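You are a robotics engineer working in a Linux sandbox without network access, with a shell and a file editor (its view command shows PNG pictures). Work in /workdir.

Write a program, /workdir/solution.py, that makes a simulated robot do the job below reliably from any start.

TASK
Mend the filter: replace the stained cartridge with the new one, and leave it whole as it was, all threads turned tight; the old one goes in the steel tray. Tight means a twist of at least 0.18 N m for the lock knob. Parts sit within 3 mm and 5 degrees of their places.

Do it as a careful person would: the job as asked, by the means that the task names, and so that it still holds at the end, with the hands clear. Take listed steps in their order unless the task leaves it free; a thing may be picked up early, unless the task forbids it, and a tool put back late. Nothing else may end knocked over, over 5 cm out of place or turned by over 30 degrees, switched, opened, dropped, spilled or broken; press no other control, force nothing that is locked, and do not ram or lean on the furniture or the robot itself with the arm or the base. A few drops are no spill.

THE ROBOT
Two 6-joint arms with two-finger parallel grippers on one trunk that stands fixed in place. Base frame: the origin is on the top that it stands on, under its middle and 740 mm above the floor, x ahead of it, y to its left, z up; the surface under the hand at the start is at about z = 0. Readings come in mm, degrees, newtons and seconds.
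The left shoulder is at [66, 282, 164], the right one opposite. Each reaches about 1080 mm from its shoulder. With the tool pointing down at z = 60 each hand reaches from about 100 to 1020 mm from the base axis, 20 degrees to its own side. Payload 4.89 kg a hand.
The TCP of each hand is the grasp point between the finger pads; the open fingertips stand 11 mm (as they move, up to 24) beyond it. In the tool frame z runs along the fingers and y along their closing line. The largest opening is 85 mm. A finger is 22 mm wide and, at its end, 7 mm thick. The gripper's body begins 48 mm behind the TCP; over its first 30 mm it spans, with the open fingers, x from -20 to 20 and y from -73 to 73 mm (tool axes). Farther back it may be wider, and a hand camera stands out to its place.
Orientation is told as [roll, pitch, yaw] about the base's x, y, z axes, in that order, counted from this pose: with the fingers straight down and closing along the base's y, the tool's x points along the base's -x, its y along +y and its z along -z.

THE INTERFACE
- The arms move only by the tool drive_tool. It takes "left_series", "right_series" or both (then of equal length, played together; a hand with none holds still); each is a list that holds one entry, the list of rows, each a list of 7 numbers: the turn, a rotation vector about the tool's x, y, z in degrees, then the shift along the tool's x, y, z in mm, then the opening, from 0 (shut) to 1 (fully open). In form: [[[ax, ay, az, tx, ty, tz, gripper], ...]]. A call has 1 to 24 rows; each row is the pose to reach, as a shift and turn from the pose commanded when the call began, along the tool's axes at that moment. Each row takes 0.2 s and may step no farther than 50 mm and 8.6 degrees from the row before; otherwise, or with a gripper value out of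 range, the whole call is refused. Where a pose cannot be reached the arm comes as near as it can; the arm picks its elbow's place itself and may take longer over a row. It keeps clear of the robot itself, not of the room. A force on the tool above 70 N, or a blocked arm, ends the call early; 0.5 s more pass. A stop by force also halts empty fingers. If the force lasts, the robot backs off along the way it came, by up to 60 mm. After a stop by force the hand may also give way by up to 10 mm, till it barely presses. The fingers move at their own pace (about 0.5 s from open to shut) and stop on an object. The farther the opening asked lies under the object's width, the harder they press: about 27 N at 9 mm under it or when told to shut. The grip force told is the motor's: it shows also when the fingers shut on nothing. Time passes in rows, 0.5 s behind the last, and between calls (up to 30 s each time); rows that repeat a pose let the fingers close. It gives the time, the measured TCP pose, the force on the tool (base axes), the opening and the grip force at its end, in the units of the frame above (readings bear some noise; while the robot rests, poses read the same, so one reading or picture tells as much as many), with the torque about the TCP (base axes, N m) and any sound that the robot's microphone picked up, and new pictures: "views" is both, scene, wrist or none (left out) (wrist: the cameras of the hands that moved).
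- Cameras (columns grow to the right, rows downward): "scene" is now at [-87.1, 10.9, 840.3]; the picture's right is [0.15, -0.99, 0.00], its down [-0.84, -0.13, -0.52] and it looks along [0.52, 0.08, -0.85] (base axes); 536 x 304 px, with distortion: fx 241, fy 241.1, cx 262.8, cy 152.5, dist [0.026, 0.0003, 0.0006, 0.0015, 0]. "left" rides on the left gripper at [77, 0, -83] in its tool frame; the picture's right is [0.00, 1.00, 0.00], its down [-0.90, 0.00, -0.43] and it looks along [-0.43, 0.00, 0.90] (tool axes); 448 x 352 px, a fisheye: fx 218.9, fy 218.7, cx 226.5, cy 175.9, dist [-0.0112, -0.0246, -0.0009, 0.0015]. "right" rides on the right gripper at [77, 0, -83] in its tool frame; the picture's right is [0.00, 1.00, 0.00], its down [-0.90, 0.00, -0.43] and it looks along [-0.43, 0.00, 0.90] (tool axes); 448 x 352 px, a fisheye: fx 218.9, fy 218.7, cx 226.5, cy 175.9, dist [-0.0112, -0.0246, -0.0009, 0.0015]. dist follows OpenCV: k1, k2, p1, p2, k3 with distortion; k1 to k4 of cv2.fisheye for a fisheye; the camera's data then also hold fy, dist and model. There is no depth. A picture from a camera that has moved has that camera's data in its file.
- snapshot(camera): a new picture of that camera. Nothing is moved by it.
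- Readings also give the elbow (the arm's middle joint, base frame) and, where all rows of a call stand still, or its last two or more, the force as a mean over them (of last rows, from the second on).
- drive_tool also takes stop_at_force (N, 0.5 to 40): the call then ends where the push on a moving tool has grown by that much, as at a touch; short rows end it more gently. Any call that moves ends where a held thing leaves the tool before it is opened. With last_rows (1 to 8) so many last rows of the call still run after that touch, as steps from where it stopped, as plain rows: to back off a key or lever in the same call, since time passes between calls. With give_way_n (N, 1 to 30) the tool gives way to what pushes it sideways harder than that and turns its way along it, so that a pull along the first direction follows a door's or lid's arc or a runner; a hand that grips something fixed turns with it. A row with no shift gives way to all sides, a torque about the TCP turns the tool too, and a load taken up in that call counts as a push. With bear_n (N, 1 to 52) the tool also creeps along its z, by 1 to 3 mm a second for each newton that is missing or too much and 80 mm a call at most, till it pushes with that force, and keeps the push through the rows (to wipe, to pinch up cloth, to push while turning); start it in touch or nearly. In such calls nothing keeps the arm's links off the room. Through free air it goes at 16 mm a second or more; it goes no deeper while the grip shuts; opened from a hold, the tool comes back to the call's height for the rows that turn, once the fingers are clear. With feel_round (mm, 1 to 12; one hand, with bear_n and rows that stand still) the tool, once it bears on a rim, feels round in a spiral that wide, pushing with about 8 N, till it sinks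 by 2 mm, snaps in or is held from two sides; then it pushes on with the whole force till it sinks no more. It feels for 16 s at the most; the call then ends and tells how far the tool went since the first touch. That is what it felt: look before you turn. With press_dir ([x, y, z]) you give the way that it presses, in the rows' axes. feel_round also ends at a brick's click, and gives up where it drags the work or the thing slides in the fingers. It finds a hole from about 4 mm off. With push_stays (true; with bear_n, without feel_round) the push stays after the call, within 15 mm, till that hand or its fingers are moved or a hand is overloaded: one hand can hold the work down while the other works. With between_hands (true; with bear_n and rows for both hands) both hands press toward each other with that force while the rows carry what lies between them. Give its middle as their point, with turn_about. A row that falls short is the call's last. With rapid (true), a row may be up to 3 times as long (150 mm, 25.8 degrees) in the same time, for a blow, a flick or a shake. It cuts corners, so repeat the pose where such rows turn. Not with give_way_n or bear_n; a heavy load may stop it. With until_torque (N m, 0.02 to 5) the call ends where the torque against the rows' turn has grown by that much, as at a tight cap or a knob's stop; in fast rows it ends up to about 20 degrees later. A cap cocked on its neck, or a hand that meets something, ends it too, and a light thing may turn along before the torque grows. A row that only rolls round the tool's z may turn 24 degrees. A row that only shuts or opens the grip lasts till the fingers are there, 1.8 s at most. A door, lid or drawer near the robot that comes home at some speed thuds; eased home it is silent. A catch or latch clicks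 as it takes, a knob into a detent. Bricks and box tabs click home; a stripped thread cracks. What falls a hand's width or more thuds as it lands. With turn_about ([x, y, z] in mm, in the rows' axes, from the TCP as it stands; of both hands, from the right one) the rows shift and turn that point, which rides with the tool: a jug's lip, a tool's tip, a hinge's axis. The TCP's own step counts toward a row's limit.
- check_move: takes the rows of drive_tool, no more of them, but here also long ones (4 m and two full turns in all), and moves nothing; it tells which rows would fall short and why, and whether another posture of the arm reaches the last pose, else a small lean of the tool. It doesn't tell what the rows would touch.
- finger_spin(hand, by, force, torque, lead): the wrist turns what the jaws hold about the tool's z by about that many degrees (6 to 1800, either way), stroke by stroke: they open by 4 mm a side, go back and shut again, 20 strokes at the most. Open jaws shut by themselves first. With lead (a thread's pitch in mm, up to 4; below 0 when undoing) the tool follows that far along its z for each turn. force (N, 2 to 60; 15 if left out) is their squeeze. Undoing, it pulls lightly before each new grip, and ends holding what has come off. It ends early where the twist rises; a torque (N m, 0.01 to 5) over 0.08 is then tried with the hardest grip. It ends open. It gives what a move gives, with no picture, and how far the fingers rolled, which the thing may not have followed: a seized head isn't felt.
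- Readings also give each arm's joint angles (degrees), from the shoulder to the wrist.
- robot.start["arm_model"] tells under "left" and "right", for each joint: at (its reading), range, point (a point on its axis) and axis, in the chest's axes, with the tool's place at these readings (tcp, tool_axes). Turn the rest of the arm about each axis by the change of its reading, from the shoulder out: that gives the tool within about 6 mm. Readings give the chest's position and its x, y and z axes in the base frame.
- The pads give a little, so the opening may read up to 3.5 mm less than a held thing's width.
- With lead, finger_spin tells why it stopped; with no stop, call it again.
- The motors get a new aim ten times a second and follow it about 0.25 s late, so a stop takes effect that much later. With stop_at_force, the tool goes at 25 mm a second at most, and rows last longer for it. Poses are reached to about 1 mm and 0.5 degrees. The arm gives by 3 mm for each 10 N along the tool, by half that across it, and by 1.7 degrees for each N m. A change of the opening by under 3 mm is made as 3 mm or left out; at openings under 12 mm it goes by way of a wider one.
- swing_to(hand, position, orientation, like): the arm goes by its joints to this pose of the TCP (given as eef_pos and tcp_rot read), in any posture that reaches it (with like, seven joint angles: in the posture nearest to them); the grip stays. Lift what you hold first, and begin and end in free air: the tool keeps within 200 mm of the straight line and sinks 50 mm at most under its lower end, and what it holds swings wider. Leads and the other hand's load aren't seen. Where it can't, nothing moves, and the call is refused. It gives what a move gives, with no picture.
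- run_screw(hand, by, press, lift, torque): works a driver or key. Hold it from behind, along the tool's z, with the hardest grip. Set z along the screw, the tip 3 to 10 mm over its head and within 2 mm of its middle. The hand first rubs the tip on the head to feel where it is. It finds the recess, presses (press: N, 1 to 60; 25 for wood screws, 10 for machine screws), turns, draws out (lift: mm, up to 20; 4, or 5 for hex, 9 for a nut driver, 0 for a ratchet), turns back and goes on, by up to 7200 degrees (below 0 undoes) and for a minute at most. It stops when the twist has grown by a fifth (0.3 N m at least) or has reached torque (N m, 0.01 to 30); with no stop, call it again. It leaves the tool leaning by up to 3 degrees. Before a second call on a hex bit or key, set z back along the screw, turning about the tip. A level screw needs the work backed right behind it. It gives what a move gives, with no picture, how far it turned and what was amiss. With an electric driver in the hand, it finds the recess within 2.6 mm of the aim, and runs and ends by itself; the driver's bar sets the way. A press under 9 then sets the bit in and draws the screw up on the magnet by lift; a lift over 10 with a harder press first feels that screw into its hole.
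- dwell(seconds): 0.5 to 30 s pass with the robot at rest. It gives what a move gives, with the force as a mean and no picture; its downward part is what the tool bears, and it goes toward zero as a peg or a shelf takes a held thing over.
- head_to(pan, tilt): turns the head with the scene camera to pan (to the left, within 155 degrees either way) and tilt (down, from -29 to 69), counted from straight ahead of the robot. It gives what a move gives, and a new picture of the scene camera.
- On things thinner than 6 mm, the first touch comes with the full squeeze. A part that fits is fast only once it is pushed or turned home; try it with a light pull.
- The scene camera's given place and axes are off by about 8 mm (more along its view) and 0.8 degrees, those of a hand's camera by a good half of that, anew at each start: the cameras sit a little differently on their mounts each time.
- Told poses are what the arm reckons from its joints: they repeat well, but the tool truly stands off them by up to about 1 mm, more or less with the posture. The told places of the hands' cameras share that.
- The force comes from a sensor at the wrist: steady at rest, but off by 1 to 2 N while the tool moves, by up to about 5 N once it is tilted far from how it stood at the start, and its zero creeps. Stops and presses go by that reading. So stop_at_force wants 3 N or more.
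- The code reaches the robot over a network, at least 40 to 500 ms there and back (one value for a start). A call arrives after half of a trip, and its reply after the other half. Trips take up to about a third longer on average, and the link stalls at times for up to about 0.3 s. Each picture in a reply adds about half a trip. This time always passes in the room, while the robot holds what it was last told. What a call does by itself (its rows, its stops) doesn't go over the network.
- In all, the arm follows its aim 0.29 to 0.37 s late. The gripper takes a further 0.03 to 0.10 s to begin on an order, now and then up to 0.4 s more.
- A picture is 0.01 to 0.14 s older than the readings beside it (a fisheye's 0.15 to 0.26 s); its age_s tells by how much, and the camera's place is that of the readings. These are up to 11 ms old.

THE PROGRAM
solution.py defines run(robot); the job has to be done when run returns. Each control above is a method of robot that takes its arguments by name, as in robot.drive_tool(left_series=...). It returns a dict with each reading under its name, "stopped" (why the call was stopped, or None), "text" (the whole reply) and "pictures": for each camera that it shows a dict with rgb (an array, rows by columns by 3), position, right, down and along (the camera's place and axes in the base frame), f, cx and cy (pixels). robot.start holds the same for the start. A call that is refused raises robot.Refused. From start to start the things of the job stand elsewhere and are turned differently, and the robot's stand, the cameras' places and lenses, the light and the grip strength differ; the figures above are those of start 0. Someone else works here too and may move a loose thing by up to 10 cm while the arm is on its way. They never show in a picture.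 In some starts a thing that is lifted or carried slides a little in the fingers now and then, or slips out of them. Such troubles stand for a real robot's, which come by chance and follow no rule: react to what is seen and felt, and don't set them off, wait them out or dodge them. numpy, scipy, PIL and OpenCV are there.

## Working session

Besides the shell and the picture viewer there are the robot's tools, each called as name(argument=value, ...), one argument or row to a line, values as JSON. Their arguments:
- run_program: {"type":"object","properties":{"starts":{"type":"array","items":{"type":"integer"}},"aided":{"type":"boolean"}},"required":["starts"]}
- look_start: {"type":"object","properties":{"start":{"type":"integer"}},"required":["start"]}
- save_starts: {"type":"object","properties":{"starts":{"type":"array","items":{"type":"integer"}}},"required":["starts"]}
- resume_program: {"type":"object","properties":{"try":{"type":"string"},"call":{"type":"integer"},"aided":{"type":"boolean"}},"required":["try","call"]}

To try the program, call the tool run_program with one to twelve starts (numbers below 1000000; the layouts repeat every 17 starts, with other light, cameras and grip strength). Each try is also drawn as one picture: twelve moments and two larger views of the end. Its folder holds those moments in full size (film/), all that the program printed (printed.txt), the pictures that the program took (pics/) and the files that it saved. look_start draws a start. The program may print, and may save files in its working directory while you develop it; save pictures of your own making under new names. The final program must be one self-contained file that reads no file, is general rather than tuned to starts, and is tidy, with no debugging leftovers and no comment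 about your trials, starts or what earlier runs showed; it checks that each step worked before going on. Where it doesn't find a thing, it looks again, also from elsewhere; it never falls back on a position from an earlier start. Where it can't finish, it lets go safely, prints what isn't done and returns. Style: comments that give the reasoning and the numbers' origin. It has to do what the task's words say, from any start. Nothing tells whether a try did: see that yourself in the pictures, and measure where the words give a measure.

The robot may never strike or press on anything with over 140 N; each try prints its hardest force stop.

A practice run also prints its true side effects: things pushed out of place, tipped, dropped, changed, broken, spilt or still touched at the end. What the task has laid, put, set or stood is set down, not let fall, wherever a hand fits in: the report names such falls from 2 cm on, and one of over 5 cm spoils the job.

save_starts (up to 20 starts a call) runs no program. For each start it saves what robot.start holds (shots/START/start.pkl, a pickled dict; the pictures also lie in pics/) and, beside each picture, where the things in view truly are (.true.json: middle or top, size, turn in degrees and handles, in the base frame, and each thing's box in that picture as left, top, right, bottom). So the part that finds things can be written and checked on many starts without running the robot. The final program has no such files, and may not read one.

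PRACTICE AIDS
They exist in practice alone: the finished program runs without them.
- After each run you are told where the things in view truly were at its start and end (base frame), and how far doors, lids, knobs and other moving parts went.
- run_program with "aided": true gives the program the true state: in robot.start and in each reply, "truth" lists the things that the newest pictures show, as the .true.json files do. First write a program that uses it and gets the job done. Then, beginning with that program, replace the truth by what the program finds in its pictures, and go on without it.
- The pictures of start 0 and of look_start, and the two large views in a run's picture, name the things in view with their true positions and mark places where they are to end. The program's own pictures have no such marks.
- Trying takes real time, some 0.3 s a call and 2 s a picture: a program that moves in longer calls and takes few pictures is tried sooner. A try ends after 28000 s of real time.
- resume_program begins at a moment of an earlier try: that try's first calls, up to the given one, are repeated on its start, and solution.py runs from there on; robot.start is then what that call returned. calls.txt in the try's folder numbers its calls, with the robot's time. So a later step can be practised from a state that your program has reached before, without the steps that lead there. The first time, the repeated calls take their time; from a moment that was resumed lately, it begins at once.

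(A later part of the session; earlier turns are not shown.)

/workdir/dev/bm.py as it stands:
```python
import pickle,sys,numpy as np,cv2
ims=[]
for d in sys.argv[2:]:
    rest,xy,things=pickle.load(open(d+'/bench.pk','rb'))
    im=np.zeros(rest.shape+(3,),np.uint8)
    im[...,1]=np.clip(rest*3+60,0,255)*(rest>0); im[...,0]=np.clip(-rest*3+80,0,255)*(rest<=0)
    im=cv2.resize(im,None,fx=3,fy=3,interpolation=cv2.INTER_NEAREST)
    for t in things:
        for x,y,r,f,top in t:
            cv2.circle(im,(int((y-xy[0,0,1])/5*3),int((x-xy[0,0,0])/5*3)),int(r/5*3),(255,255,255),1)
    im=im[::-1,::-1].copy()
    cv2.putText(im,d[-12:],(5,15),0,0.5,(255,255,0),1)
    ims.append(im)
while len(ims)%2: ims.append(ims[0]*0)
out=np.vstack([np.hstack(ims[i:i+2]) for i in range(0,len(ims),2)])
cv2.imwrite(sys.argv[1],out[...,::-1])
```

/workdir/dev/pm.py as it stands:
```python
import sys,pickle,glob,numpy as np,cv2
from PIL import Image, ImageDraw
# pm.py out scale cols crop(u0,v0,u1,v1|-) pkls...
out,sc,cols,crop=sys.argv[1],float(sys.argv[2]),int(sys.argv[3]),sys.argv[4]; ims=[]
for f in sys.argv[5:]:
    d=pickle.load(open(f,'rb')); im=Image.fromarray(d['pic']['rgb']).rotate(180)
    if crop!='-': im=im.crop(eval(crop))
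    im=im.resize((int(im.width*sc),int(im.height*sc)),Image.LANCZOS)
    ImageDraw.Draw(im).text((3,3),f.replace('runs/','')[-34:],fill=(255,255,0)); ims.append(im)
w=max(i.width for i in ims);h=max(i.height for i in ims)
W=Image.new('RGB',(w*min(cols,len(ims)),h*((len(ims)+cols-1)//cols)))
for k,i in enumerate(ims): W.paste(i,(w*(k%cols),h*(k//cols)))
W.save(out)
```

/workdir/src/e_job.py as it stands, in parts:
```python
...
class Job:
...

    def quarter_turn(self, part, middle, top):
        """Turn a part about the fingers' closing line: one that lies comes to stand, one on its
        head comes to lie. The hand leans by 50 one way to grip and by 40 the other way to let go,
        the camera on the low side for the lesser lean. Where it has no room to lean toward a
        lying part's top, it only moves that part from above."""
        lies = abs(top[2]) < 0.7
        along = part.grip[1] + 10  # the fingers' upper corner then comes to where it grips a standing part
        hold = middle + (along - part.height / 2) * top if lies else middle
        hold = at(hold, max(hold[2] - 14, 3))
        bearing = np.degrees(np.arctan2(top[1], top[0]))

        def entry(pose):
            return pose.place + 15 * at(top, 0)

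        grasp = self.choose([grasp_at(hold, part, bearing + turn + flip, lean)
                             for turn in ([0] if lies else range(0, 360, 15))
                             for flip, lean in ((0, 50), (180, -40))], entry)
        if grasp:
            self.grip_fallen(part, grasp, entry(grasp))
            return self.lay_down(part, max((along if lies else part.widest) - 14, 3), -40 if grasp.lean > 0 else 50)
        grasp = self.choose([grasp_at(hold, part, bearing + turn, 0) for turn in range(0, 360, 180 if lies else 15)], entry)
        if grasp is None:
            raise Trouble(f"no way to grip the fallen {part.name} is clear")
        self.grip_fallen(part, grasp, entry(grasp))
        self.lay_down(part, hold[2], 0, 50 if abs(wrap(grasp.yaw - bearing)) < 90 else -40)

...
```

```bash
cd /workdir; sh() { grep -E "quarter_turn|PRINT|_fell/|lay_down|leant" $1 | grep -vE "locate|every row|PIC|approach" | sed -E 's/t=[0-9.]+ //; s/quarter_turn/q/; s/ M=[-0-9.]+//; s/stopped in row.*measured one/STOP/; s/left hand would fall short: row [0-9, ]+//' | cut -c1-165; }; sh runs/023_start16/log.txt | head -75; python dev/bm.py /tmp/b.png runs/023_start16 runs/023_start3
```

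```text
 144 _fell/plan/choose/can_reach (row 9: the arm would meet the other arm; short by 7.0 mm an
 145 _fell/plan/choose/can_reach (row 9: the arm would meet the other arm; short by 29.0 mm and 5
 146 _fell/plan/choose/can_reach (row 9: the arm would meet the other arm; short by 5.0 m
 147 _fell/plan/choose/can_reach (row 18: the arm would meet the robot's body; short by 
 148 _fell/plan/choose/can_reach (row 10: the arm would meet the other arm; short by 8.0
PRINT cannot fell lock knob
 151 _fell/plan/choose/can_reach (row 9: the arm would meet the other arm; short by 3
PRINT cannot fell sealing collar
 155 _fell/plan/choose/can_reach (row 12: the arm would meet the other arm; short by 67.0 mm and 0.0
 156 _fell/plan/choose/can_reach (row 12: the arm would meet the other arm; short by 71.0 mm and 0.0 deg
 161 _fell/close_in p=[286.2, -83.8, 62.0] r=[-0.4, 50.2, -162.1] F=[-1.3, -1.4, -2.5] w=76.6   
 162 _fell/close_in p=[353.0, -63.2, 62.0] r=[-0.3, 50.1, -162.1] F=[-1.5, -1.5, -2.7] w=76.6   
 163 _fell/close_in/grip p=[352.9, -63.2, 62.2] r=[-0.2, 50.2, -162.0] F=[-1.8, -1.2, -2.6] w=53.5   
 165 _fell/lay_down/choose/can_reach (row 14: joint 6 at its end (1 is at the shoulder); short b
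 166 _fell/lay_down/choose/can_reach (row 14: joint 6 at its end (1 is at the shoulder); short b
 167 _fell/lay_down/choose/can_reach (row 14: joint 6 at its end (1 is at the shoulder); sho
 168 _fell/lay_down/choose/can_reach (row 14: joint 6 at its end (1 is at the shoulder);
 169 _fell/lay_down/choose/can_reach (row 14: joint 6 at its end (1 is at the shoulder); short b
 170 _fell/lay_down/choose/can_reach (row 14: joint 6 at its end (1 is at the shoulder); short by 2.
 172 _fell/lay_down/travel p=[350.7, -86.4, 268.8] r=[-0.2, -39.9, -44.8] F=[1.1, 2.1, -2.1] w=53.5   HELD new [17.3, -17.6, -11.8] tilt 90
 173 _fell/lay_down/touch/lower p=[351.0, -86.7, 45.8] r=[-0.1, -39.8, -44.8] F=[0.9, 1.6, -2.1] w=53.5   HELD new [17.0, -17.3, -11.8] tilt 90
 174 _fell/lay_down/touch/lower p=[351.0, -86.0, 38.3] r=[-0.1, -39.9, -44.8] F=[0.7, 1.9, -0.9] w=53.5 TOUCH  HELD new [17.0, -18.0, -11.3] tilt 90
 175 _fell/lay_down/open p=[351.0, -86.0, 38.2] r=[-0.1, -39.9, -44.8] F=[0.8, 2.0, -1.4] w=70.0   
 176 _fell/lay_down p=[350.9, -86.3, 240.3] r=[-0.2, -39.9, -44.8] F=[1.0, 1.6, -1.7] w=70.0   
PRINT new cartr 0 true 90 [-0.7  0.7 -0. ] seen [-0.7  0.7  0. ] [0.8 1.  1. ]
 195 q/grip_fallen/travel p=[373.8, -95.1, 240.3] r=[-0.1, -0.2, -86.8] F=[-0.3, 0.1, -0.7] w=84.8   
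 196 q/grip_fallen/travel p=[355.5, -78.9, 240.0] r=[-0.2, 0.0, -44.8] F=[-0.6, -0.6, -0.3] w=75.9   
 197 q/grip_fallen/lower p=[355.7, -78.7, 37.6] r=[-0.2, 0.1, -44.9] F=[-0.7, 0.0, 0.2] w=75.9   
 198 q/grip_fallen/lower p=[355.8, -79.0, 32.2] r=[-0.2, 0.0, -44.9] F=[-0.7, 0.1, -0.1] w=75.9   
 199 q/grip_fallen p=[365.5, -89.1, 32.2] r=[-0.1, 0.1, -44.9] F=[-0.6, 0.6, -0.2] w=75.9   
 200 q/grip_fallen/grip p=[365.5, -89.2, 32.5] r=[-0.2, 0.1, -44.9] F=[-0.7, 0.1, 0.1] w=52.5   
 201 q/grip_fallen p=[365.5, -89.1, 269.2] r=[-0.2, 0.1, -44.9] F=[-0.6, -0.3, -1.4] w=52.5   HELD new [9.5, -8.9, -6.2] tilt 90
 203 q/lay_down/travel p=[394.2, -104.9, 268.5] r=[0.2, 0.0, 44.8] F=[-1.0, 0.0, -1.1] w=52.5   HELD new [8.8, 8.9, -6.5] tilt 90
 204 q/lay_down/touch/lower p=[393.7, -105.4, 42.9] r=[0.2, 0.0, 44.7] F=[-0.4, 0.2, -0.6] w=52.5   HELD new [8.3, 9.4, -6.9] tilt 90
 205 q/lay_down/touch/lower p=[394.1, -105.3, 32.6] r=[0.2, 0.1, 44.7] F=[-0.1, 0.3, 0.4] w=52.5 TOUCH  HELD new [8.9, 9.3, -6.6] tilt 90
 206 q/lay_down/open p=[394.1, -105.3, 32.6] r=[0.2, 0.1, 44.7] F=[-0.3, 0.1, 0.3] w=70.3   
 207 q/lay_down p=[393.5, -105.1, 240.7] r=[0.1, 0.1, 44.7] F=[-0.7, 0.2, -0.5] w=70.3   
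PRINT new cartr 1 true 90 [-0.7 -0.7 -0. ] seen [0.7 0.7 0. ] [ 1.9 -1.1  1. ]
 224 q/grip_fallen/travel p=[403.6, -97.3, 240.6] r=[0.0, 0.1, 92.9] F=[-0.3, -0.2, -0.8] w=85.1   
 225 q/grip_fallen/travel p=[381.2, -119.2, 239.3] r=[0.2, -40.3, 44.9] F=[-1.6, -1.9, -2.0] w=76.6   
 226 q/grip_fallen/lower p=[380.7, -118.7, 38.8] r=[0.1, -40.3, 44.9] F=[-1.8, -2.2, -1.6] w=76.6   
 227 q/grip_fallen/lower p=[380.9, -118.7, 34.8] r=[0.1, -40.3, 44.9] F=[-2.1, -2.1, -1.3] w=76.6   
 228 q/grip_fallen p=[391.4, -108.2, 34.9] r=[0.1, -40.2, 44.9] F=[-2.4, -2.2, -1.7] w=76.6   
 229 q/grip_fallen/grip p=[391.6, -108.3, 35.3] r=[0.4, -40.0, 44.8] F=[-2.0, -2.2, -0.8] w=52.5   
 230 q/grip_fallen p=[391.1, -108.2, 268.4] r=[0.4, -39.8, 44.8] F=[-1.7, -2.2, -3.4] w=52.5   HELD new [11.9, 12.2, -9.4] tilt 90
 231 q/lay_down/choose/can_reach (row 13: joint 6 at its end (1 is at the shoulder); short b
 233 q/lay_down/travel p=[406.9, -79.2, 269.3] r=[-0.1, 43.0, -121.4] F=[-2.5, -3.3, -3.1] w=52.5   HELD new [3.1, 5.2, -18.3] tilt 7
 234 q/lay_down/travel p=[408.1, -76.0, 268.4] r=[0.1, 49.8, -135.0] F=[-2.6, -2.8, -3.5] w=52.5   HELD new [5.9, 6.0, -17.4] tilt 0
 235 q/lay_down/touch/lower p=[408.4, -76.0, 67.0] r=[0.2, 49.8, -134.9] F=[-2.5, -2.7, -3.0] w=52.5   HELD new [5.6, 6.0, -17.0] tilt 0
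 236 q/lay_down/touch/lower p=[407.8, -76.1, 55.2] r=[0.0, 49.8, -135.0] F=[-2.4, -2.8, -1.5] w=52.5 TOUCH  HELD new [6.2, 6.1, -17.2] tilt 0
 237 q/lay_down/open p=[407.8, -76.1, 55.1] r=[0.0, 49.8, -135.0] F=[-2.5, -2.9, -2.3] w=70.3   
 238 q/lay_down p=[407.6, -76.3, 240.7] r=[0.1, 49.7, -135.0] F=[-2.1, -2.8, -2.9] w=71.0   
 246 _fell/close_in p=[494.4, 384.0, 62.4] r=[-0.2, 49.9, 2.6] F=[-1.4, -2.2, -1.6] w=76.6   
 247 _fell/close_in p=[423.4, 380.5, 61.6] r=[-0.2, 49.9, 2.6] F=[-0.5, -2.4, -1.8] w=76.6   
 248 _fell/close_in/grip p=[423.7, 380.6, 61.8] r=[-0.3, 49.9, 2.6] F=[-0.9, -2.7, -1.4] w=54.1   
 251 _fell/lay_down/travel p=[389.8, -109.2, 268.9] r=[-0.2, -40.1, 45.2] F=[-2.0, -2.1, -3.0] w=54.1   HELD stained [17.2, 17.2, -9.9] tilt 90
 252 _fell/lay_down/touch/lower p=[390.7, -108.8, 111.7] r=[-0.2, -40.0, 45.2] F=[-2.2, -3.1, -0.5] w=54.1 TOUCH  HELD stained [17.3, 16.8, -9.7] tilt 90
 253 _fell/lay_down/open p=[390.7, -108.8, 111.6] r=[-0.2, -40.0, 45.2] F=[-1.9, -2.5, -1.6] w=70.3   
 254 _fell/lay_down p=[390.3, -108.3, 240.2] r=[-0.3, -40.0, 45.2] F=[-2.2, -2.4, -2.4] w=70.3   
PRINT stained c 0 true 180 [-0.7 -0.7  0. ] seen [0. 0. 1.] [-0.2 -0.5 -0.5]
 269 q/grip_fallen/travel p=[368.8, -190.9, 239.2] r=[-0.1, 0.1, -87.1] F=[-0.5, -0.2, -0.3] w=85.1   
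 270 q/grip_fallen/travel p=[372.4, -188.3, 240.5] r=[-0.1, -40.0, -134.8] F=[0.6, 0.3, -1.3] w=76.6   
 271 q/grip_fallen/lower p=[372.5, -188.0, 51.5] r=[-0.3, -40.0, -134.7] F=[0.6, 0.3, -0.8] w=76.6   
 272 q/grip_fallen/lower p=[372.3, -188.0, 46.8] r=[-0.3, -39.9, -134.7] F=[0.8, 0.4, -0.8] w=76.6   
 273 q/grip_fallen p=[372.3, -188.1, 46.9] r=[-0.3, -39.9, -134.7] F=[0.7, 0.6, -0.8] w=76.6   
 274 q/grip_fallen/grip p=[372.4, -187.8, 47.3] r=[-0.2, -40.0, -134.8] F=[0.4, -0.3, 2.2] w=52.5   
 275 q/grip_fallen p=[372.8, -186.5, 268.9] r=[-0.2, -40.0, -134.7] F=[0.6, 0.2, -2.6] w=52.5   HELD stained [-3.8, -3.5, -9.9] tilt 180
 277 q/lay_down/travel p=[386.6, -109.0, 269.1] r=[-0.4, 49.9, -150.4] F=[-1.6, -2.2, -3.6] w=52.5   HELD stained [8.4, 5.0, -5.1] tilt 90
 278 q/lay_down/touch/lower p=[386.0, -109.1, 106.4] r=[-0.2, 50.0, -150.2] F=[-1.8, -1.9, -3.5] w=52.5 TOUCH  HELD stained [8.0, 5.1, -5.4] tilt 90
 279 q/lay_down/open p=[386.0, -109.0, 106.3] r=[-0.2, 50.0, -150.2] F=[-1.7, -2.0, -2.8] w=71.0   
 280 q/lay_down p=[386.4, -109.3, 239.4] r=[-0.2, 50.0, -150.2] F=[-1.9, -1.7, -3.1] w=71.0   
PRINT stained c 1 true 90 [-0. -0. -1.] seen [0.5 0.9 0. ] [0.6 0.9 0. ]
 299 q/grip_fallen/travel p=[356.9, -199.9, 240.2] r=[-0.1, -0.2, -87.2] F=[-0.5, 0.1, -0.5] w=85.1   
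 300 q/grip_fallen/travel p=[357.3, -203.3, 240.1] r=[-0.1, -0.2, -82.1] F=[-0.4, 0.2, -0.2] w=76.6   
 301 q/grip_fallen/lower p=[356.8, -202.4, 46.4] r=[-0.1, -0.2, -82.1] F=[-0.5, 0.1, -0.4] w=76.6 TOUCH  
```

View /tmp/b.png

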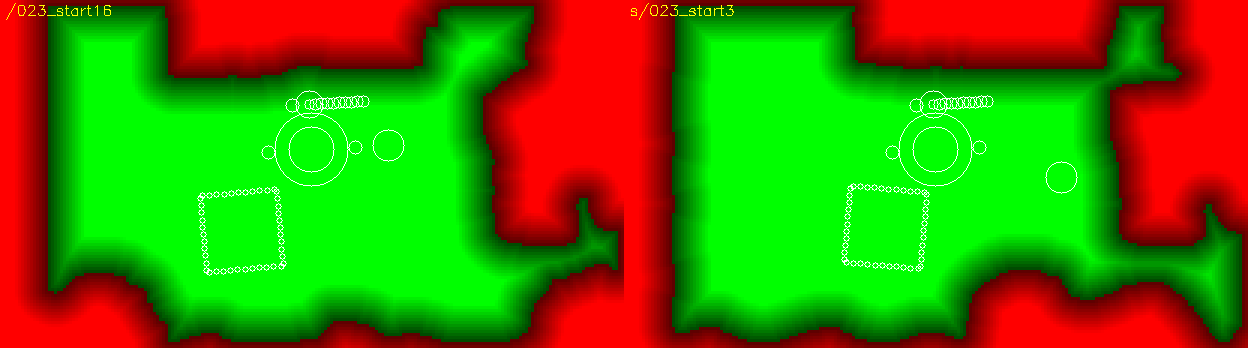

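```bash
cd /workdir; tail -48 runs/023_start16/log.txt | grep -vE "every row|look/picture|travel" | sed -E 's/t=[0-9.]+ //; s/ M=[-0-9.]+//; s/stopped in row.*measured one/STOP/; s/left hand would fall short: row [0-9, ]+//' | cut -c1-190; ls runs/023_start16/*.pkl | tail -6;  python dev/pm.py /tmp/p.png 1 4 - $(ls runs/023_start16/*.pkl | tail -4) $(ls runs/023_start3/*.pkl | tail -4)
```

```text
 351 search/close_views/lower p=[428.2, 201.3, 170.9] r=[0.2, 0.1, 92.9] F=[-0.2, -0.5, 0.5] w=85.1   
   PIC 43_search-close_views new:[414, -69, 38] filter:[428, 197, 63] lock:[249, -40, 9] stained:[357, -203, 26]/tilt90 steel:[223, 186, 14]
 356 search/close_views/lower p=[428.7, 201.2, 171.1] r=[0.1, 0.1, -86.9] F=[-0.3, -0.5, 0.3] w=85.1   
   PIC 44_search-close_views new:[414, -69, 38] filter:[428, 197, 63] sealing:[261, -135, 9] lock:[249, -40, 9] stained:[357, -203, 26]/tilt90 steel:[223, 186, 14]
   # find_pose [[] housing <25>] -> [0.40 [427.53 197.41  63.  ] [0. 0. 1.]]
   PIC 45_search new:[414, -69, 38] filter:[428, 197, 63] sealing:[261, -135, 9] lock:[249, -40, 9] stained:[357, -203, 26]/tilt90
   # find_pose [[] housing <659>] -> [0.65 [427.3  198.45  63.  ] [0. 0. 1.]]
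 363 search/close_views/lower p=[426.7, 198.5, 171.2] r=[0.0, -0.2, 2.9] F=[-0.1, -0.1, 0.4] w=85.1   
   PIC 46_search-close_views new:[414, -69, 38] filter:[428, 197, 63] sealing:[261, -135, 9] lock:[249, -40, 9] stained:[357, -203, 26]/tilt90 steel:[223, 186, 14]
 368 search/close_views/lower p=[427.4, 198.3, 171.1] r=[0.0, -0.2, 93.0] F=[-0.1, -0.3, 0.6] w=85.1   
   PIC 47_search-close_views new:[414, -69, 38] filter:[428, 197, 63] lock:[249, -40, 9] stained:[357, -203, 26]/tilt90 steel:[223, 186, 14]
 373 search/close_views/lower p=[427.5, 198.6, 171.1] r=[0.0, 0.1, -86.9] F=[0.1, -0.2, 0.6] w=85.1   
   PIC 48_search-close_views new:[414, -69, 38] filter:[428, 197, 63] sealing:[261, -135, 9] lock:[249, -40, 9] stained:[357, -203, 26]/tilt90 steel:[223, 186, 14]
   # find_pose [[] housing <25>] -> [0.39 [427.52 197.29  63.  ] [0. 0. 1.]]
   PIC 49_search new:[414, -69, 38] filter:[428, 197, 63] sealing:[261, -135, 9] lock:[249, -40, 9] stained:[357, -203, 26]/tilt90
   # find_pose [[] housing <823>] -> [0.65 [373.74  25.59  63.  ] [0. 0. 1.]]
 380 search/close_views/lower p=[374.2, 25.5, 171.5] r=[0.2, -0.2, 123.0] F=[-0.4, -0.1, 0.1] w=85.1   
   PIC 50_search-close_views new:[414, -69, 38] filter:[428, 197, 63] sealing:[261, -135, 9] lock:[249, -40, 9] stained:[357, -203, 26]/tilt90 steel:[223, 186, 14]
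   # find_pose [[] housing <25>] -> [0.43 [382.06  29.36  63.  ] [0. 0. 1.]]
   FALLEN housing [428.0, 197.0, 63.0] 0 top [ 0.5   0.87 -0.  ]
PRINT housing 0 true 0 [ 0.5  0.9 -0. ] seen [0. 0. 1.] [ -45.9 -167.6    0. ]
   # note [housing [382.06  29.36  63.  ]] -> None
runs/023_start16/45_search.pkl
runs/023_start16/46_search-close_views.pkl
runs/023_start16/47_search-close_views.pkl
runs/023_start16/48_search-close_views.pkl
runs/023_start16/49_search.pkl
runs/023_start16/50_search-close_views.pkl
```

View /tmp/p.png

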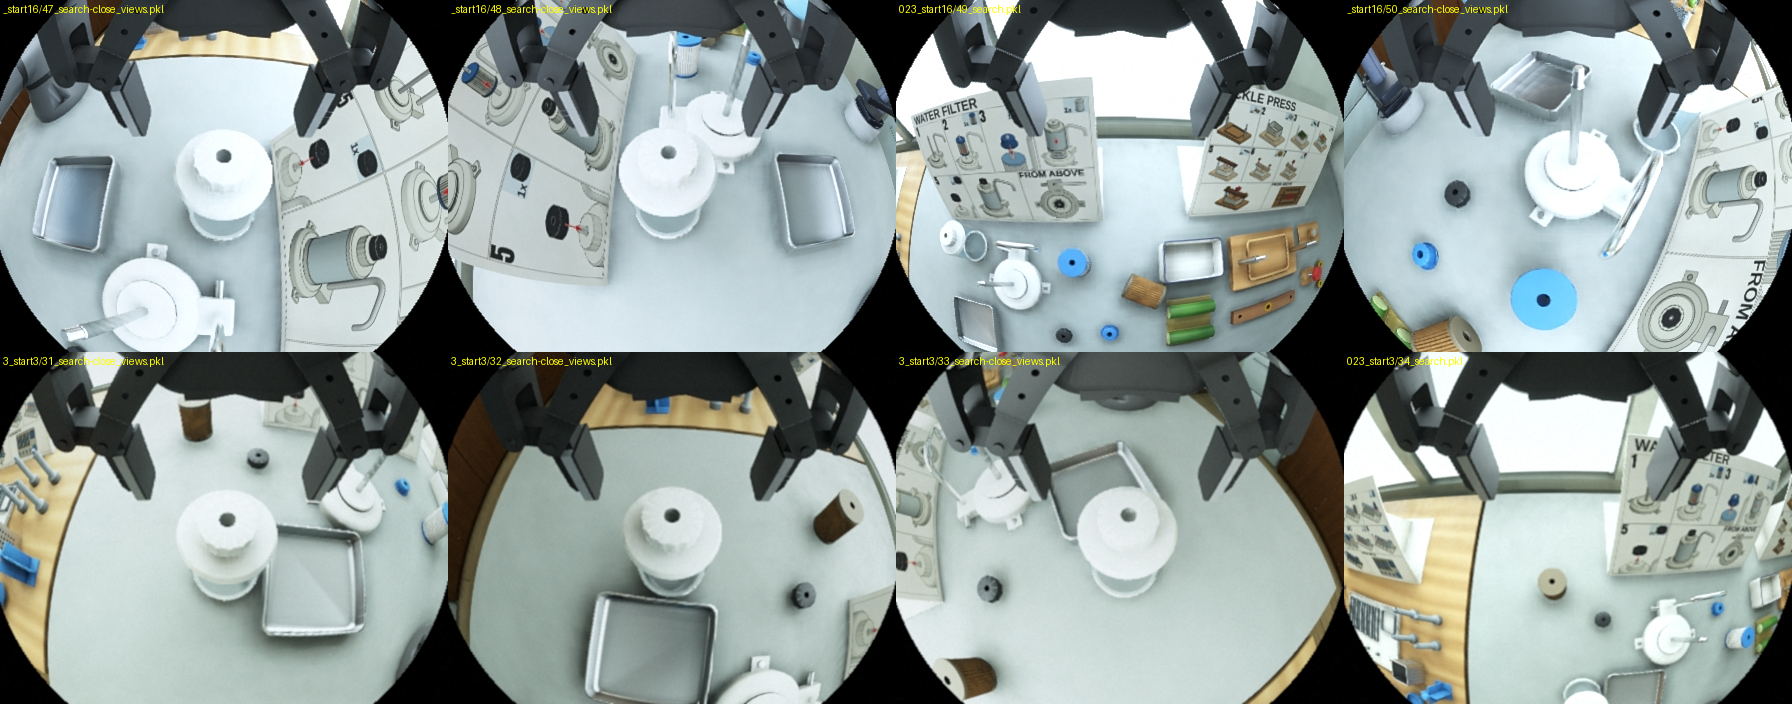

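```bash
cd /workdir && ls && wc -l src/*.py && cat dev/build.sh && cat src/a_head.py src/b_vision.py
```

```text
dev
pics
runs
shots
solution.py
src
src_021
start0
   83 src/a_head.py
  313 src/b_vision.py
   87 src/c_bench.py
  181 src/d_hand.py
  602 src/e_job.py
  121 src/v0.py
  275 src/vision.py
 1662 total
#!/bin/bash
# build.sh [dev [extra.py]] : concatenates the pieces into solution.py
cd /workdir
cat src/a_head.py src/b_vision.py src/c_bench.py src/d_hand.py src/e_job.py > solution.py
if [ "$1" = dev ]; then cat dev/harness.py >> solution.py; shift; for f in "$@"; do cat $f >> solution.py; done; fi
python -c "import ast;ast.parse(open('/workdir/solution.py').read())" && python -m pyflakes solution.py 2>/dev/null; wc -l solution.py
"""Mend a water filter: swap its stained cartridge for the new one.

The filter is a stack on an upright rod: cartridge, sealing collar (a push fit), housing and
lock knob (threaded). One hand takes the stack apart, stands the parts on free bench, puts the
old cartridge in the steel tray and builds the stack up again round the new one.

Each loose part has a black bore in the middle of its top. The hand camera finds that bore just
before each grip and again before the part goes on the rod; heights are found by touch.

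Lengths are in mm, angles in degrees, forces in N and torques in N m, all in the base frame.
"""

from collections import namedtuple
from functools import cached_property

import cv2
import numpy as np
from scipy import ndimage
from scipy.optimize import least_squares, minimize
from scipy.spatial.transform import Rotation

# The kit, as measured on it.
#   colour: the map of View that shows its top;  radius: of the top, where it is gripped
#   widest, bore: radii;  seat: the height of its foot in the whole filter
#   short: how far over its seat it stops until it is screwed or pressed home
#   grip: how far over its foot the fingertips stop, with the hand upright and with it leaning.
#         They keep off the bench, the collar's flange and the housing's cap. A cartridge is
#         taken by its last 9 mm, as the rod stands 58 mm out of it and would meet the palm.
#   shape: its stretches from the foot up, each as (from, to, radius, how much of its colour it has)
Part = namedtuple("Part", "name colour radius widest height bore seat short grip shape")
KNOB = Part("lock knob", "black", 16.5, 17, 18, 3.9, 150, 7.5, (3, 3), ((0, 4, 10, 1), (4, 18, 16.5, 1)))
COLLAR = Part("sealing collar", "blue", 15, 19, 18, 5.0, 107, 2, (6, 6), ((0, 4, 18.5, 1), (4, 18, 15, 1)))
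HOUSING = Part("housing", "pale", 21, 39, 126, 5.25, 24, 0, (111, 111),
               ((0, 9, 39, 1), (9, 101, 36, -0.3), (101, 110, 39, 1), (110, 126, 21, 1)))
OLD = Part("stained cartridge", "brown", 27, 27, 75, 5.3, 32, 0, (66.4, 40),
           ((0, 4, 27, 0.5), (4, 71, 26, 1), (71, 75, 27, 0.5)))
NEW = Part("new cartridge", "blue", 27, 27, 75, 5.3, 32, 0, (66.4, 40),
           ((0, 4, 27, 1), (4, 71, 26, 0), (71, 75, 27, 1)))
ROD_TIP = 165
PITCH = 1.25                # M8, right-handed
TRAY_HALF, TRAY_FLOOR, TRAY_RIM = 64, 4, 28

TIGHT = 0.32                # about twice the 0.18 asked for, so that it holds whatever the sensor errs
CARRY = ROD_TIP + 17        # height of a carried part's foot: room for it to slide in the fingers
TRAVEL = 240                # height of the empty hand: its fingertips pass over all of the kit
LOOKOUT = 390               # height for looking about: well over the leaflets, which are 265 high
PALM_ON_ROD = ROD_TIP - 48  # TCP height at which the palm meets the rod


class Trouble(Exception):
    """The job can't go on."""


class Amiss(Trouble):
    """A part isn't where it should be: it is to be found, and the step done again."""


def ramp(x, low, high):
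    """0 at low, 1 at high and even in between: a threshold with a soft edge."""
    return np.clip((x - low) / (high - low), 0, 1).astype(np.float32)


def heading(degrees):
    return np.stack([np.cos(np.radians(degrees)), np.sin(np.radians(degrees))], -1)


def wrap(degrees):
    return (degrees + 180) % 360 - 180


def at(xy, z):
    """Points at height z over the places xy."""
    xy = np.asarray(xy, float)[..., :2]
    return np.concatenate([xy, np.full(xy.shape[:-1] + (1,), float(z))], -1)


def apart(a, b):
    """The level distance between places."""
    return np.linalg.norm(np.asarray(a)[..., :2] - np.asarray(b)[..., :2], axis=-1)


def top_of(part):
    return part.seat + part.height


# ---------------------------------------------------------------------------------- seeing

class View:
    """A picture and its camera. mount is the camera's error on its mount: a shift (mm) and
    a turn (degrees), both in the camera's own axes."""

    def __init__(self, picture, mount=np.zeros(6)):
        self.picture = picture
        self.rgb = picture["rgb"].astype(np.float32)
        self.set_mount(mount)

    def set_mount(self, mount):
        told = [self.picture[axis] for axis in ("right", "down", "along")]
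        told = Rotation.from_matrix(told).as_matrix()
        self.eye = np.array(self.picture["position"], float) + mount[:3] @ told
        self.axes = Rotation.from_rotvec(mount[3:], degrees=True).as_matrix() @ told

    def project(self, points):
        lens = self.picture
        q = (np.asarray(points, float) - self.eye) @ self.axes.T
        side = np.hypot(q[..., 0], q[..., 1]) + 1e-9
        angle = np.minimum(np.arctan2(side, q[..., 2]), 1.25)  # all beyond lies outside the picture
        if lens["model"] == "fisheye":
            t, terms = angle, lens["dist"]
        else:
            t, terms = np.tan(angle), lens["dist"][:2]
        scale = t * (1 + sum(k * t ** (2 * i + 2) for i, k in enumerate(terms))) / side
        return np.stack([lens["f"] * q[..., 0] * scale + lens["cx"],
                         lens["fy"] * q[..., 1] * scale + lens["cy"]], -1)

    def sample(self, image, points, method=cv2.INTER_LINEAR):
        """What a map of this picture holds at a 2-D array of points; 0 outside the picture."""
        pixels = self.project(points).astype(np.float32)
        return cv2.remap(np.asarray(image, np.float32), pixels[..., 0], pixels[..., 1], method)

    def pixel_size(self, point):
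        return np.linalg.norm(self.eye - point) / self.picture["f"]

    @cached_property
    def lit(self):
        """The pixels inside the fisheye's black border."""
        rows, columns = np.indices(self.rgb.shape[:2])
        off_centre = np.hypot(columns - self.picture["cx"], rows - self.picture["cy"])
        return (off_centre < 0.97 * self.picture["f"]) | (self.picture["model"] != "fisheye")

    @cached_property
    def relative(self):
        """The colours over the bench's own, which takes out exposure and colour cast."""
        ahead = Grid((100, self.eye[1] - 500), (460, self.eye[1] + 500), 8)
        colours = self.sample(self.rgb, at(ahead.xy, 0)).reshape(-1, 3)
        grey = (colours.min(1) > 70) & (colours.max(1) < 1.5 * colours.min(1))
        bench = np.median(colours[grey], axis=0) if grey.sum() > 20 else 160.0
        return (self.rgb + 2) / bench

    @cached_property
    def light(self):
        return np.log(cv2.GaussianBlur(self.relative, (0, 0), 1.0)).mean(axis=2)

    @cached_property
    def tint(self):
        colour = np.log(cv2.GaussianBlur(self.relative, (0, 0), 1.4))
        return np.linalg.norm(colour - colour.mean(axis=2, keepdims=True), axis=2)

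    @cached_property
    def bare(self):
        """Bare bench: the large patches of the bench's tint with no edge in them. Soft shadows
        change the light by under 1.5 % a pixel, the outlines of things by much more."""
        slope = np.hypot(*np.gradient(self.light))
        plain = (slope < 0.015) & (self.tint < 0.055) & (self.light > -0.6) & (self.light < 0.22) & self.lit
        labels, _ = ndimage.label(ndimage.binary_opening(plain, iterations=2))
        return (labels > 0) & (np.bincount(labels.ravel())[labels] > 2500)

    @cached_property
    def black(self):
        return ramp(self.relative.max(axis=2), 0.8, 0.6) * self.lit * (1 - self.blue)

    @cached_property
    def white(self):
        return ramp(self.relative.min(axis=2), 1.0, 1.12) * self.lit

    @cached_property
    def pale(self):
        """White at its dullest: seen against the window, the bench is as bright."""
        return ramp(self.relative.min(axis=2), 0.7, 0.9) * ramp(self.tint, 0.16, 0.1) * self.lit

    @cached_property
    def blue(self):
        return ramp(self.relative[..., 2] / self.relative[..., 0], 1.4, 1.8) * (self.rgb[..., 2] > 45)

    @cached_property
    def brown(self):
        return ramp(self.relative[..., 0] / self.relative[..., 2], 1.12, 1.22) * (self.rgb[..., 0] > 30)


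class Grid:
    """A level raster onto which pictures are laid out at a chosen height, so that round
    things show round and in their true size."""

    def __init__(self, low, high, cell):
        self.cell = cell
        self.xy = np.stack(np.meshgrid(np.arange(low[0], high[0], cell),
                                       np.arange(low[1], high[1], cell), indexing="ij"), -1)

    def offsets(self, reach):
        n = int(reach / self.cell) + 1
        return np.moveaxis(np.mgrid[-n:n + 1, -n:n + 1], 0, -1) * self.cell

    @staticmethod
    def mean(layer, stencil):
        kernel = (stencil / stencil.sum()).astype(np.float32)
        return cv2.filter2D(layer.astype(np.float32), -1, kernel, borderType=cv2.BORDER_CONSTANT)

    def ring(self, view, image, z, inner, outer):
        """For each cell, the mean of a picture's map over a level ring round it."""
        radius = np.linalg.norm(self.offsets(outer), axis=-1)
        layer = view.sample(image, at(self.xy, z))
        return np.maximum(self.mean(layer, (radius >= inner) & (radius <= outer)), 0)

    def peaks(self, score, least, spacing, most=4):
        found, score = [], score.copy()
        while len(found) < most and score.max() >= least:
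            place = self.xy[np.unravel_index(score.argmax(), score.shape)].astype(float)
            found.append((float(score.max()), place))
            score[apart(self.xy, place) < spacing] = 0
        return found


def filter_score(view, grid):
    """A lone black knob over a white cap over a white base, with bare bench round it."""
    knob = grid.ring(view, view.black, 160, 6, 14) * ramp(grid.ring(view, view.black, 160, 32, 44), 0.3, 0.1)
    return (knob * grid.ring(view, view.white, 132, 27, 37) * np.sqrt(grid.ring(view, view.white, 24, 45, 58))
            * ramp(grid.ring(view, view.bare, 0, 90, 130), 0.0, 0.3))


def spout_bearing(views, axis):
    """The spout stands on a white block beside the base, square to the base's two lugs."""
    angles = np.arange(0, 360, 3.0)
    def whiteness(turn, radii, z):
        points = at(axis + heading(angles + turn)[:, None] * np.array(radii)[:, None], z)
        return np.mean([view.sample(view.white, points).mean(axis=1) for view in views], axis=0)
    block = sum(whiteness(turn, (70, 78, 86), 22) for turn in (-9, 0, 9)) / 3
    lugs = sum(whiteness(turn, (68, 73, 78), 6) for turn in (-90, 90)) / 2
    return angles[np.argmax(ndimage.gaussian_filter1d(block + lugs, 1, mode="wrap"))]


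def find_tray(views, grid, empty=True):
    """The steel tray mirrors the room, so it is known by its shape: four straight walls in a
    square, bare bench round them and, while it is empty, a plain floor. Gives (score, middle, turn)."""
    plane = at(grid.xy, 16)  # half way up the walls, whose upper and lower edges both show
    edges, bare, seen = 0, 0, 1e-3
    for view in views:
        shown = view.sample(view.lit, plane) > 0.99
        slope = np.stack(np.gradient(view.sample(view.light, plane), grid.cell), -1)
        size = np.linalg.norm(slope, axis=-1, keepdims=True) + 1e-6
        across = slope / size * np.sqrt(ramp(size, 0.004, 0.015)) * shown[..., None]
        edges = edges + across[..., :, None] * across[..., None, :]
        bare, seen = bare + view.sample(view.bare, plane), seen + shown
    edges = edges / seen[..., None, None]
    radius = np.linalg.norm(grid.offsets(125), axis=-1)
    likely = ramp(grid.mean(bare / seen, (radius > 100) & (radius < 125)), 0.05, 0.25)
    if empty:
        likely *= ramp(grid.mean(edges[..., 0, 0] + edges[..., 1, 1], radius < 48), 0.75, 0.35)
    offsets, best = grid.offsets(90), (0.0, None, None)
    for turn in range(0, 90, 5):
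        score = likely
        for side in range(0, 360, 90):
            out, along = heading(turn + side), heading(turn + side + 90)
            wall = (abs(offsets @ out - 63) < 7) & (abs(offsets @ along) < 55)
            score = score * np.maximum(grid.mean(edges @ out @ out - edges @ along @ along, wall), 0) ** 0.25
        for value, place in grid.peaks(score, best[0], 1, most=1):
            best = (value, place, turn)
    return best


def radial_edges(view, centre, z, radii, inside):
    """Going outward from a dark middle in 48 directions, where the picture gets half as
    bright as it will be. inside tells how many of the radii lie safely in the dark."""
    points = at(centre + heading(np.arange(48) * 7.5)[:, None] * radii[:, None], z)
    values = view.sample(view.rgb.max(axis=2), points, cv2.INTER_CUBIC)
    dark, bright = np.median(values[:, :inside]), np.percentile(values, 92, axis=1)
    half, ray = (dark + bright) / 2, np.arange(48)
    k = np.maximum(np.argmax(values > half[:, None], axis=1), 1)
    share = np.clip((half - values[ray, k - 1]) / (values[ray, k] - values[ray, k - 1] + 1e-6), 0, 1)
    edges = points[ray, k - 1] + share[:, None] * (points[ray, k] - points[ray, k - 1])
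    return edges[:, :2], dark / (np.median(bright) + 1)


def fit_hole(view, part, guess, z):
    """The middle of the black bore in a part's top at height z, or None if none shows there."""
    centre = np.array(guess[:2], float)
    pixel = view.pixel_size(at(centre, z))
    for _ in range(4):
        edges, darkness = radial_edges(view, centre, z, np.linspace(0, part.bore + 1 + 3 * pixel, 40), 6)
        fit = least_squares(lambda c: apart(edges, c) - c[2], [*centre, part.bore],
                            loss="cauchy", f_scale=0.3 * pixel)
        centre = fit.x[:2]
    round_enough = np.percentile(abs(fit.fun), 75) < 0.25 + 0.5 * pixel
    right_size = abs(fit.x[2] - part.bore) < 0.6 + 0.5 * pixel
    if round_enough and right_size and darkness < 0.7 and apart(centre, guess) < part.bore:
        return centre
    return None


def fit_knob(view, guess, z):
    """The knob's middle from its outline, for when the rod's bright tip fills its bore. The
    outline is the top disc swept toward the camera down to the foot."""
    centre = np.array(guess[:2], float)
    shrink = KNOB.height / (view.eye[2] - z + KNOB.height) * np.linspace(0, 1, 9)[:, None]
    for _ in range(5):
        sweep = (view.eye[:2] - centre) * shrink
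        reach = KNOB.radius + np.linalg.norm(sweep[-1]) + 4 + 3 * view.pixel_size(at(centre, z))
        edges, darkness = radial_edges(view, centre, z, np.linspace(9, reach, 80), 8)
        fit = least_squares(lambda c: (apart(edges, (c[:2] + sweep)[:, None]) - c[2] * (1 - shrink)).min(axis=0),
                            [*centre, KNOB.radius], loss="cauchy", f_scale=0.5)
        centre = fit.x[:2]
    good = np.percentile(abs(fit.fun), 70) < 1.5 and abs(fit.x[2] - KNOB.radius) < 2.5 and darkness < 0.7
    return centre if good else None


def find_upright(view, part, near, reach, floor=0):
    """The places within reach of near where the part may stand, the likeliest first: a disc of
    its colour and size at the height of its top, with a dark bore in the middle."""
    grid, z = Grid(near - reach - 60, near + reach + 60, 1.5), floor + part.height
    colour, value = getattr(view, part.colour), view.rgb.max(axis=2)
    bore = grid.ring(view, value, z, 0, 2.5) / (grid.ring(view, value, z, part.bore + 2, part.bore + 5) + 1)
    score = grid.ring(view, colour, z, part.bore + 2, part.radius - 2) * (1 - np.minimum(bore, 1))
    if part is HOUSING:  # its outline may not show, but no print has so wide a blank round a dot
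        score *= ramp(grid.ring(view, colour, z, part.bore + 3, part.widest - 6), 0.75, 0.92)
    else:
        score *= ramp(grid.ring(view, colour, z, part.widest + 6, part.widest + 12), 0.9, 0.4)
    return grid.peaks(score * (apart(grid.xy, near) < reach), 0.25, 20)


def find_bore(view, part, near, reach, floor=0):
    """The exact middle of an upright part within reach of near, or None."""
    guesses = [near] + [place for _, place in find_upright(view, part, near, reach, floor)]
    bores = (fit_hole(view, part, guess, floor + part.height) for guess in guesses)
    return next((bore for bore in bores if bore is not None), None)


def resting(part, place, tilt, bearing):
    """The middle of a part that rests on the bench, tilted toward bearing, and the direction of its top."""
    up, out = heading(tilt)
    lowest = min((z - part.height / 2) * up - radius * out for *ends, radius, _ in part.shape for z in ends)
    return at(place, -lowest), at(out * heading(bearing), up)


def likeness(view, part, middle, top):
    """How well the picture correlates with a drawing of the part in this pose."""
    image = view.light if part is HOUSING else getattr(view, part.colour)
    centre, half = view.project(middle), (np.hypot(part.height / 2, part.widest) + 12) / view.pixel_size(middle)
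    low, high = np.maximum(centre - half, 0).astype(int), np.maximum(centre + half, 0).astype(int)
    window = np.s_[low[1]:high[1], low[0]:high[0]]
    if view.lit[window].sum() < 3 * half ** 2:
        return 0.0
    across = np.linalg.svd(top[None])[2][1:]
    ring, drawing = heading(np.arange(0, 360, 22.5)) @ across, np.full(image[window].shape, 100, np.uint8)
    for *ends, radius, share in part.shape[::1 if (view.eye - middle) @ top > 0 else -1]:  # the farthest first
        rims = middle + (np.array(ends) - part.height / 2)[:, None, None] * top + radius * ring
        outline = cv2.convexHull((16 * (view.project(rims.reshape(-1, 3)) - low)).astype(np.int32))
        cv2.fillConvexPoly(drawing, outline, 100 + 100 * share, shift=4)
    drawn, seen = (layer[view.lit[window]] for layer in (cv2.blur(drawing, (3, 3)), image[window]))
    drawn, seen = drawn - drawn.mean(), seen - seen.mean()
    return drawn @ seen / np.sqrt((drawn @ drawn + 1) * (seen @ seen + 1e-3 * len(seen)))


def find_pose(views, part, places):
    """How the part rests at about one of these places: upright, on its side or on its head.
    Gives (likeness, middle, direction of its top). The collar's flange props it up by 15 degrees."""
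    def misfit(state, tilt):
        return -np.mean([likeness(view, part, *resting(part, state[:2], tilt, state[2])) for view in views])

    ways = [(105 if part is COLLAR else 90, bearing) for bearing in range(0, 360, 20)] + [(0, 0)]
    ways += [(180, 0)] if part in (KNOB, COLLAR) else []
    firsts = [min((misfit((*place, bearing), tilt), tilt, (*place, bearing)) for place in places) for tilt, bearing in ways]
    fits = []
    for _, tilt, state in sorted(firsts)[:6] + firsts[18:]:
        simplex = np.vstack([state, state + np.diag([5, 5, 10])])
        fit = minimize(misfit, state, (tilt,), "Nelder-Mead", options={"initial_simplex": simplex, "maxfev": 70})
        fits.append((-fit.fun, *resting(part, fit.x[:2], tilt, fit.x[2])))
    return max(fits, key=lambda fit: fit[0])


class Calibration:
    """The hand camera sits up to some mm and half a degree off its told pose, more than the
    parts' play on the rod. Sightings of marks that stand still, taken with the wrist rolled
    to several sides, give both that error and where the marks truly are."""

    def __init__(self):
        self.mount, self.marks, self.sightings = np.zeros(6), {}, []

    def add(self, mark, view, point, error):
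        """The mark seems to be at point in this view, to within error mm."""
        self.marks.setdefault(mark, point)
        self.sightings.append((mark, view, view.project(point), error / view.pixel_size(point)))

    def solve(self):
        names = list(self.marks)

        def misfit(state):
            self.mount = state[:6].copy()
            for name, place in zip(names, state[6:].reshape(-1, 2)):
                self.marks[name] = at(place, self.marks[name][2])
            errors = [self.mount / [3, 3, 3, 0.3, 0.3, 0.3]]  # the spread the camera's data allow
            for mark, view, pixel, error in self.sightings:
                view.set_mount(self.mount)
                errors.append((view.project(self.marks[mark]) - pixel) / error)
            return np.concatenate(errors)

        first = np.concatenate([self.mount] + [self.marks[name][:2] for name in names])
        misfit(least_squares(misfit, first, loss="soft_l1").x)
```

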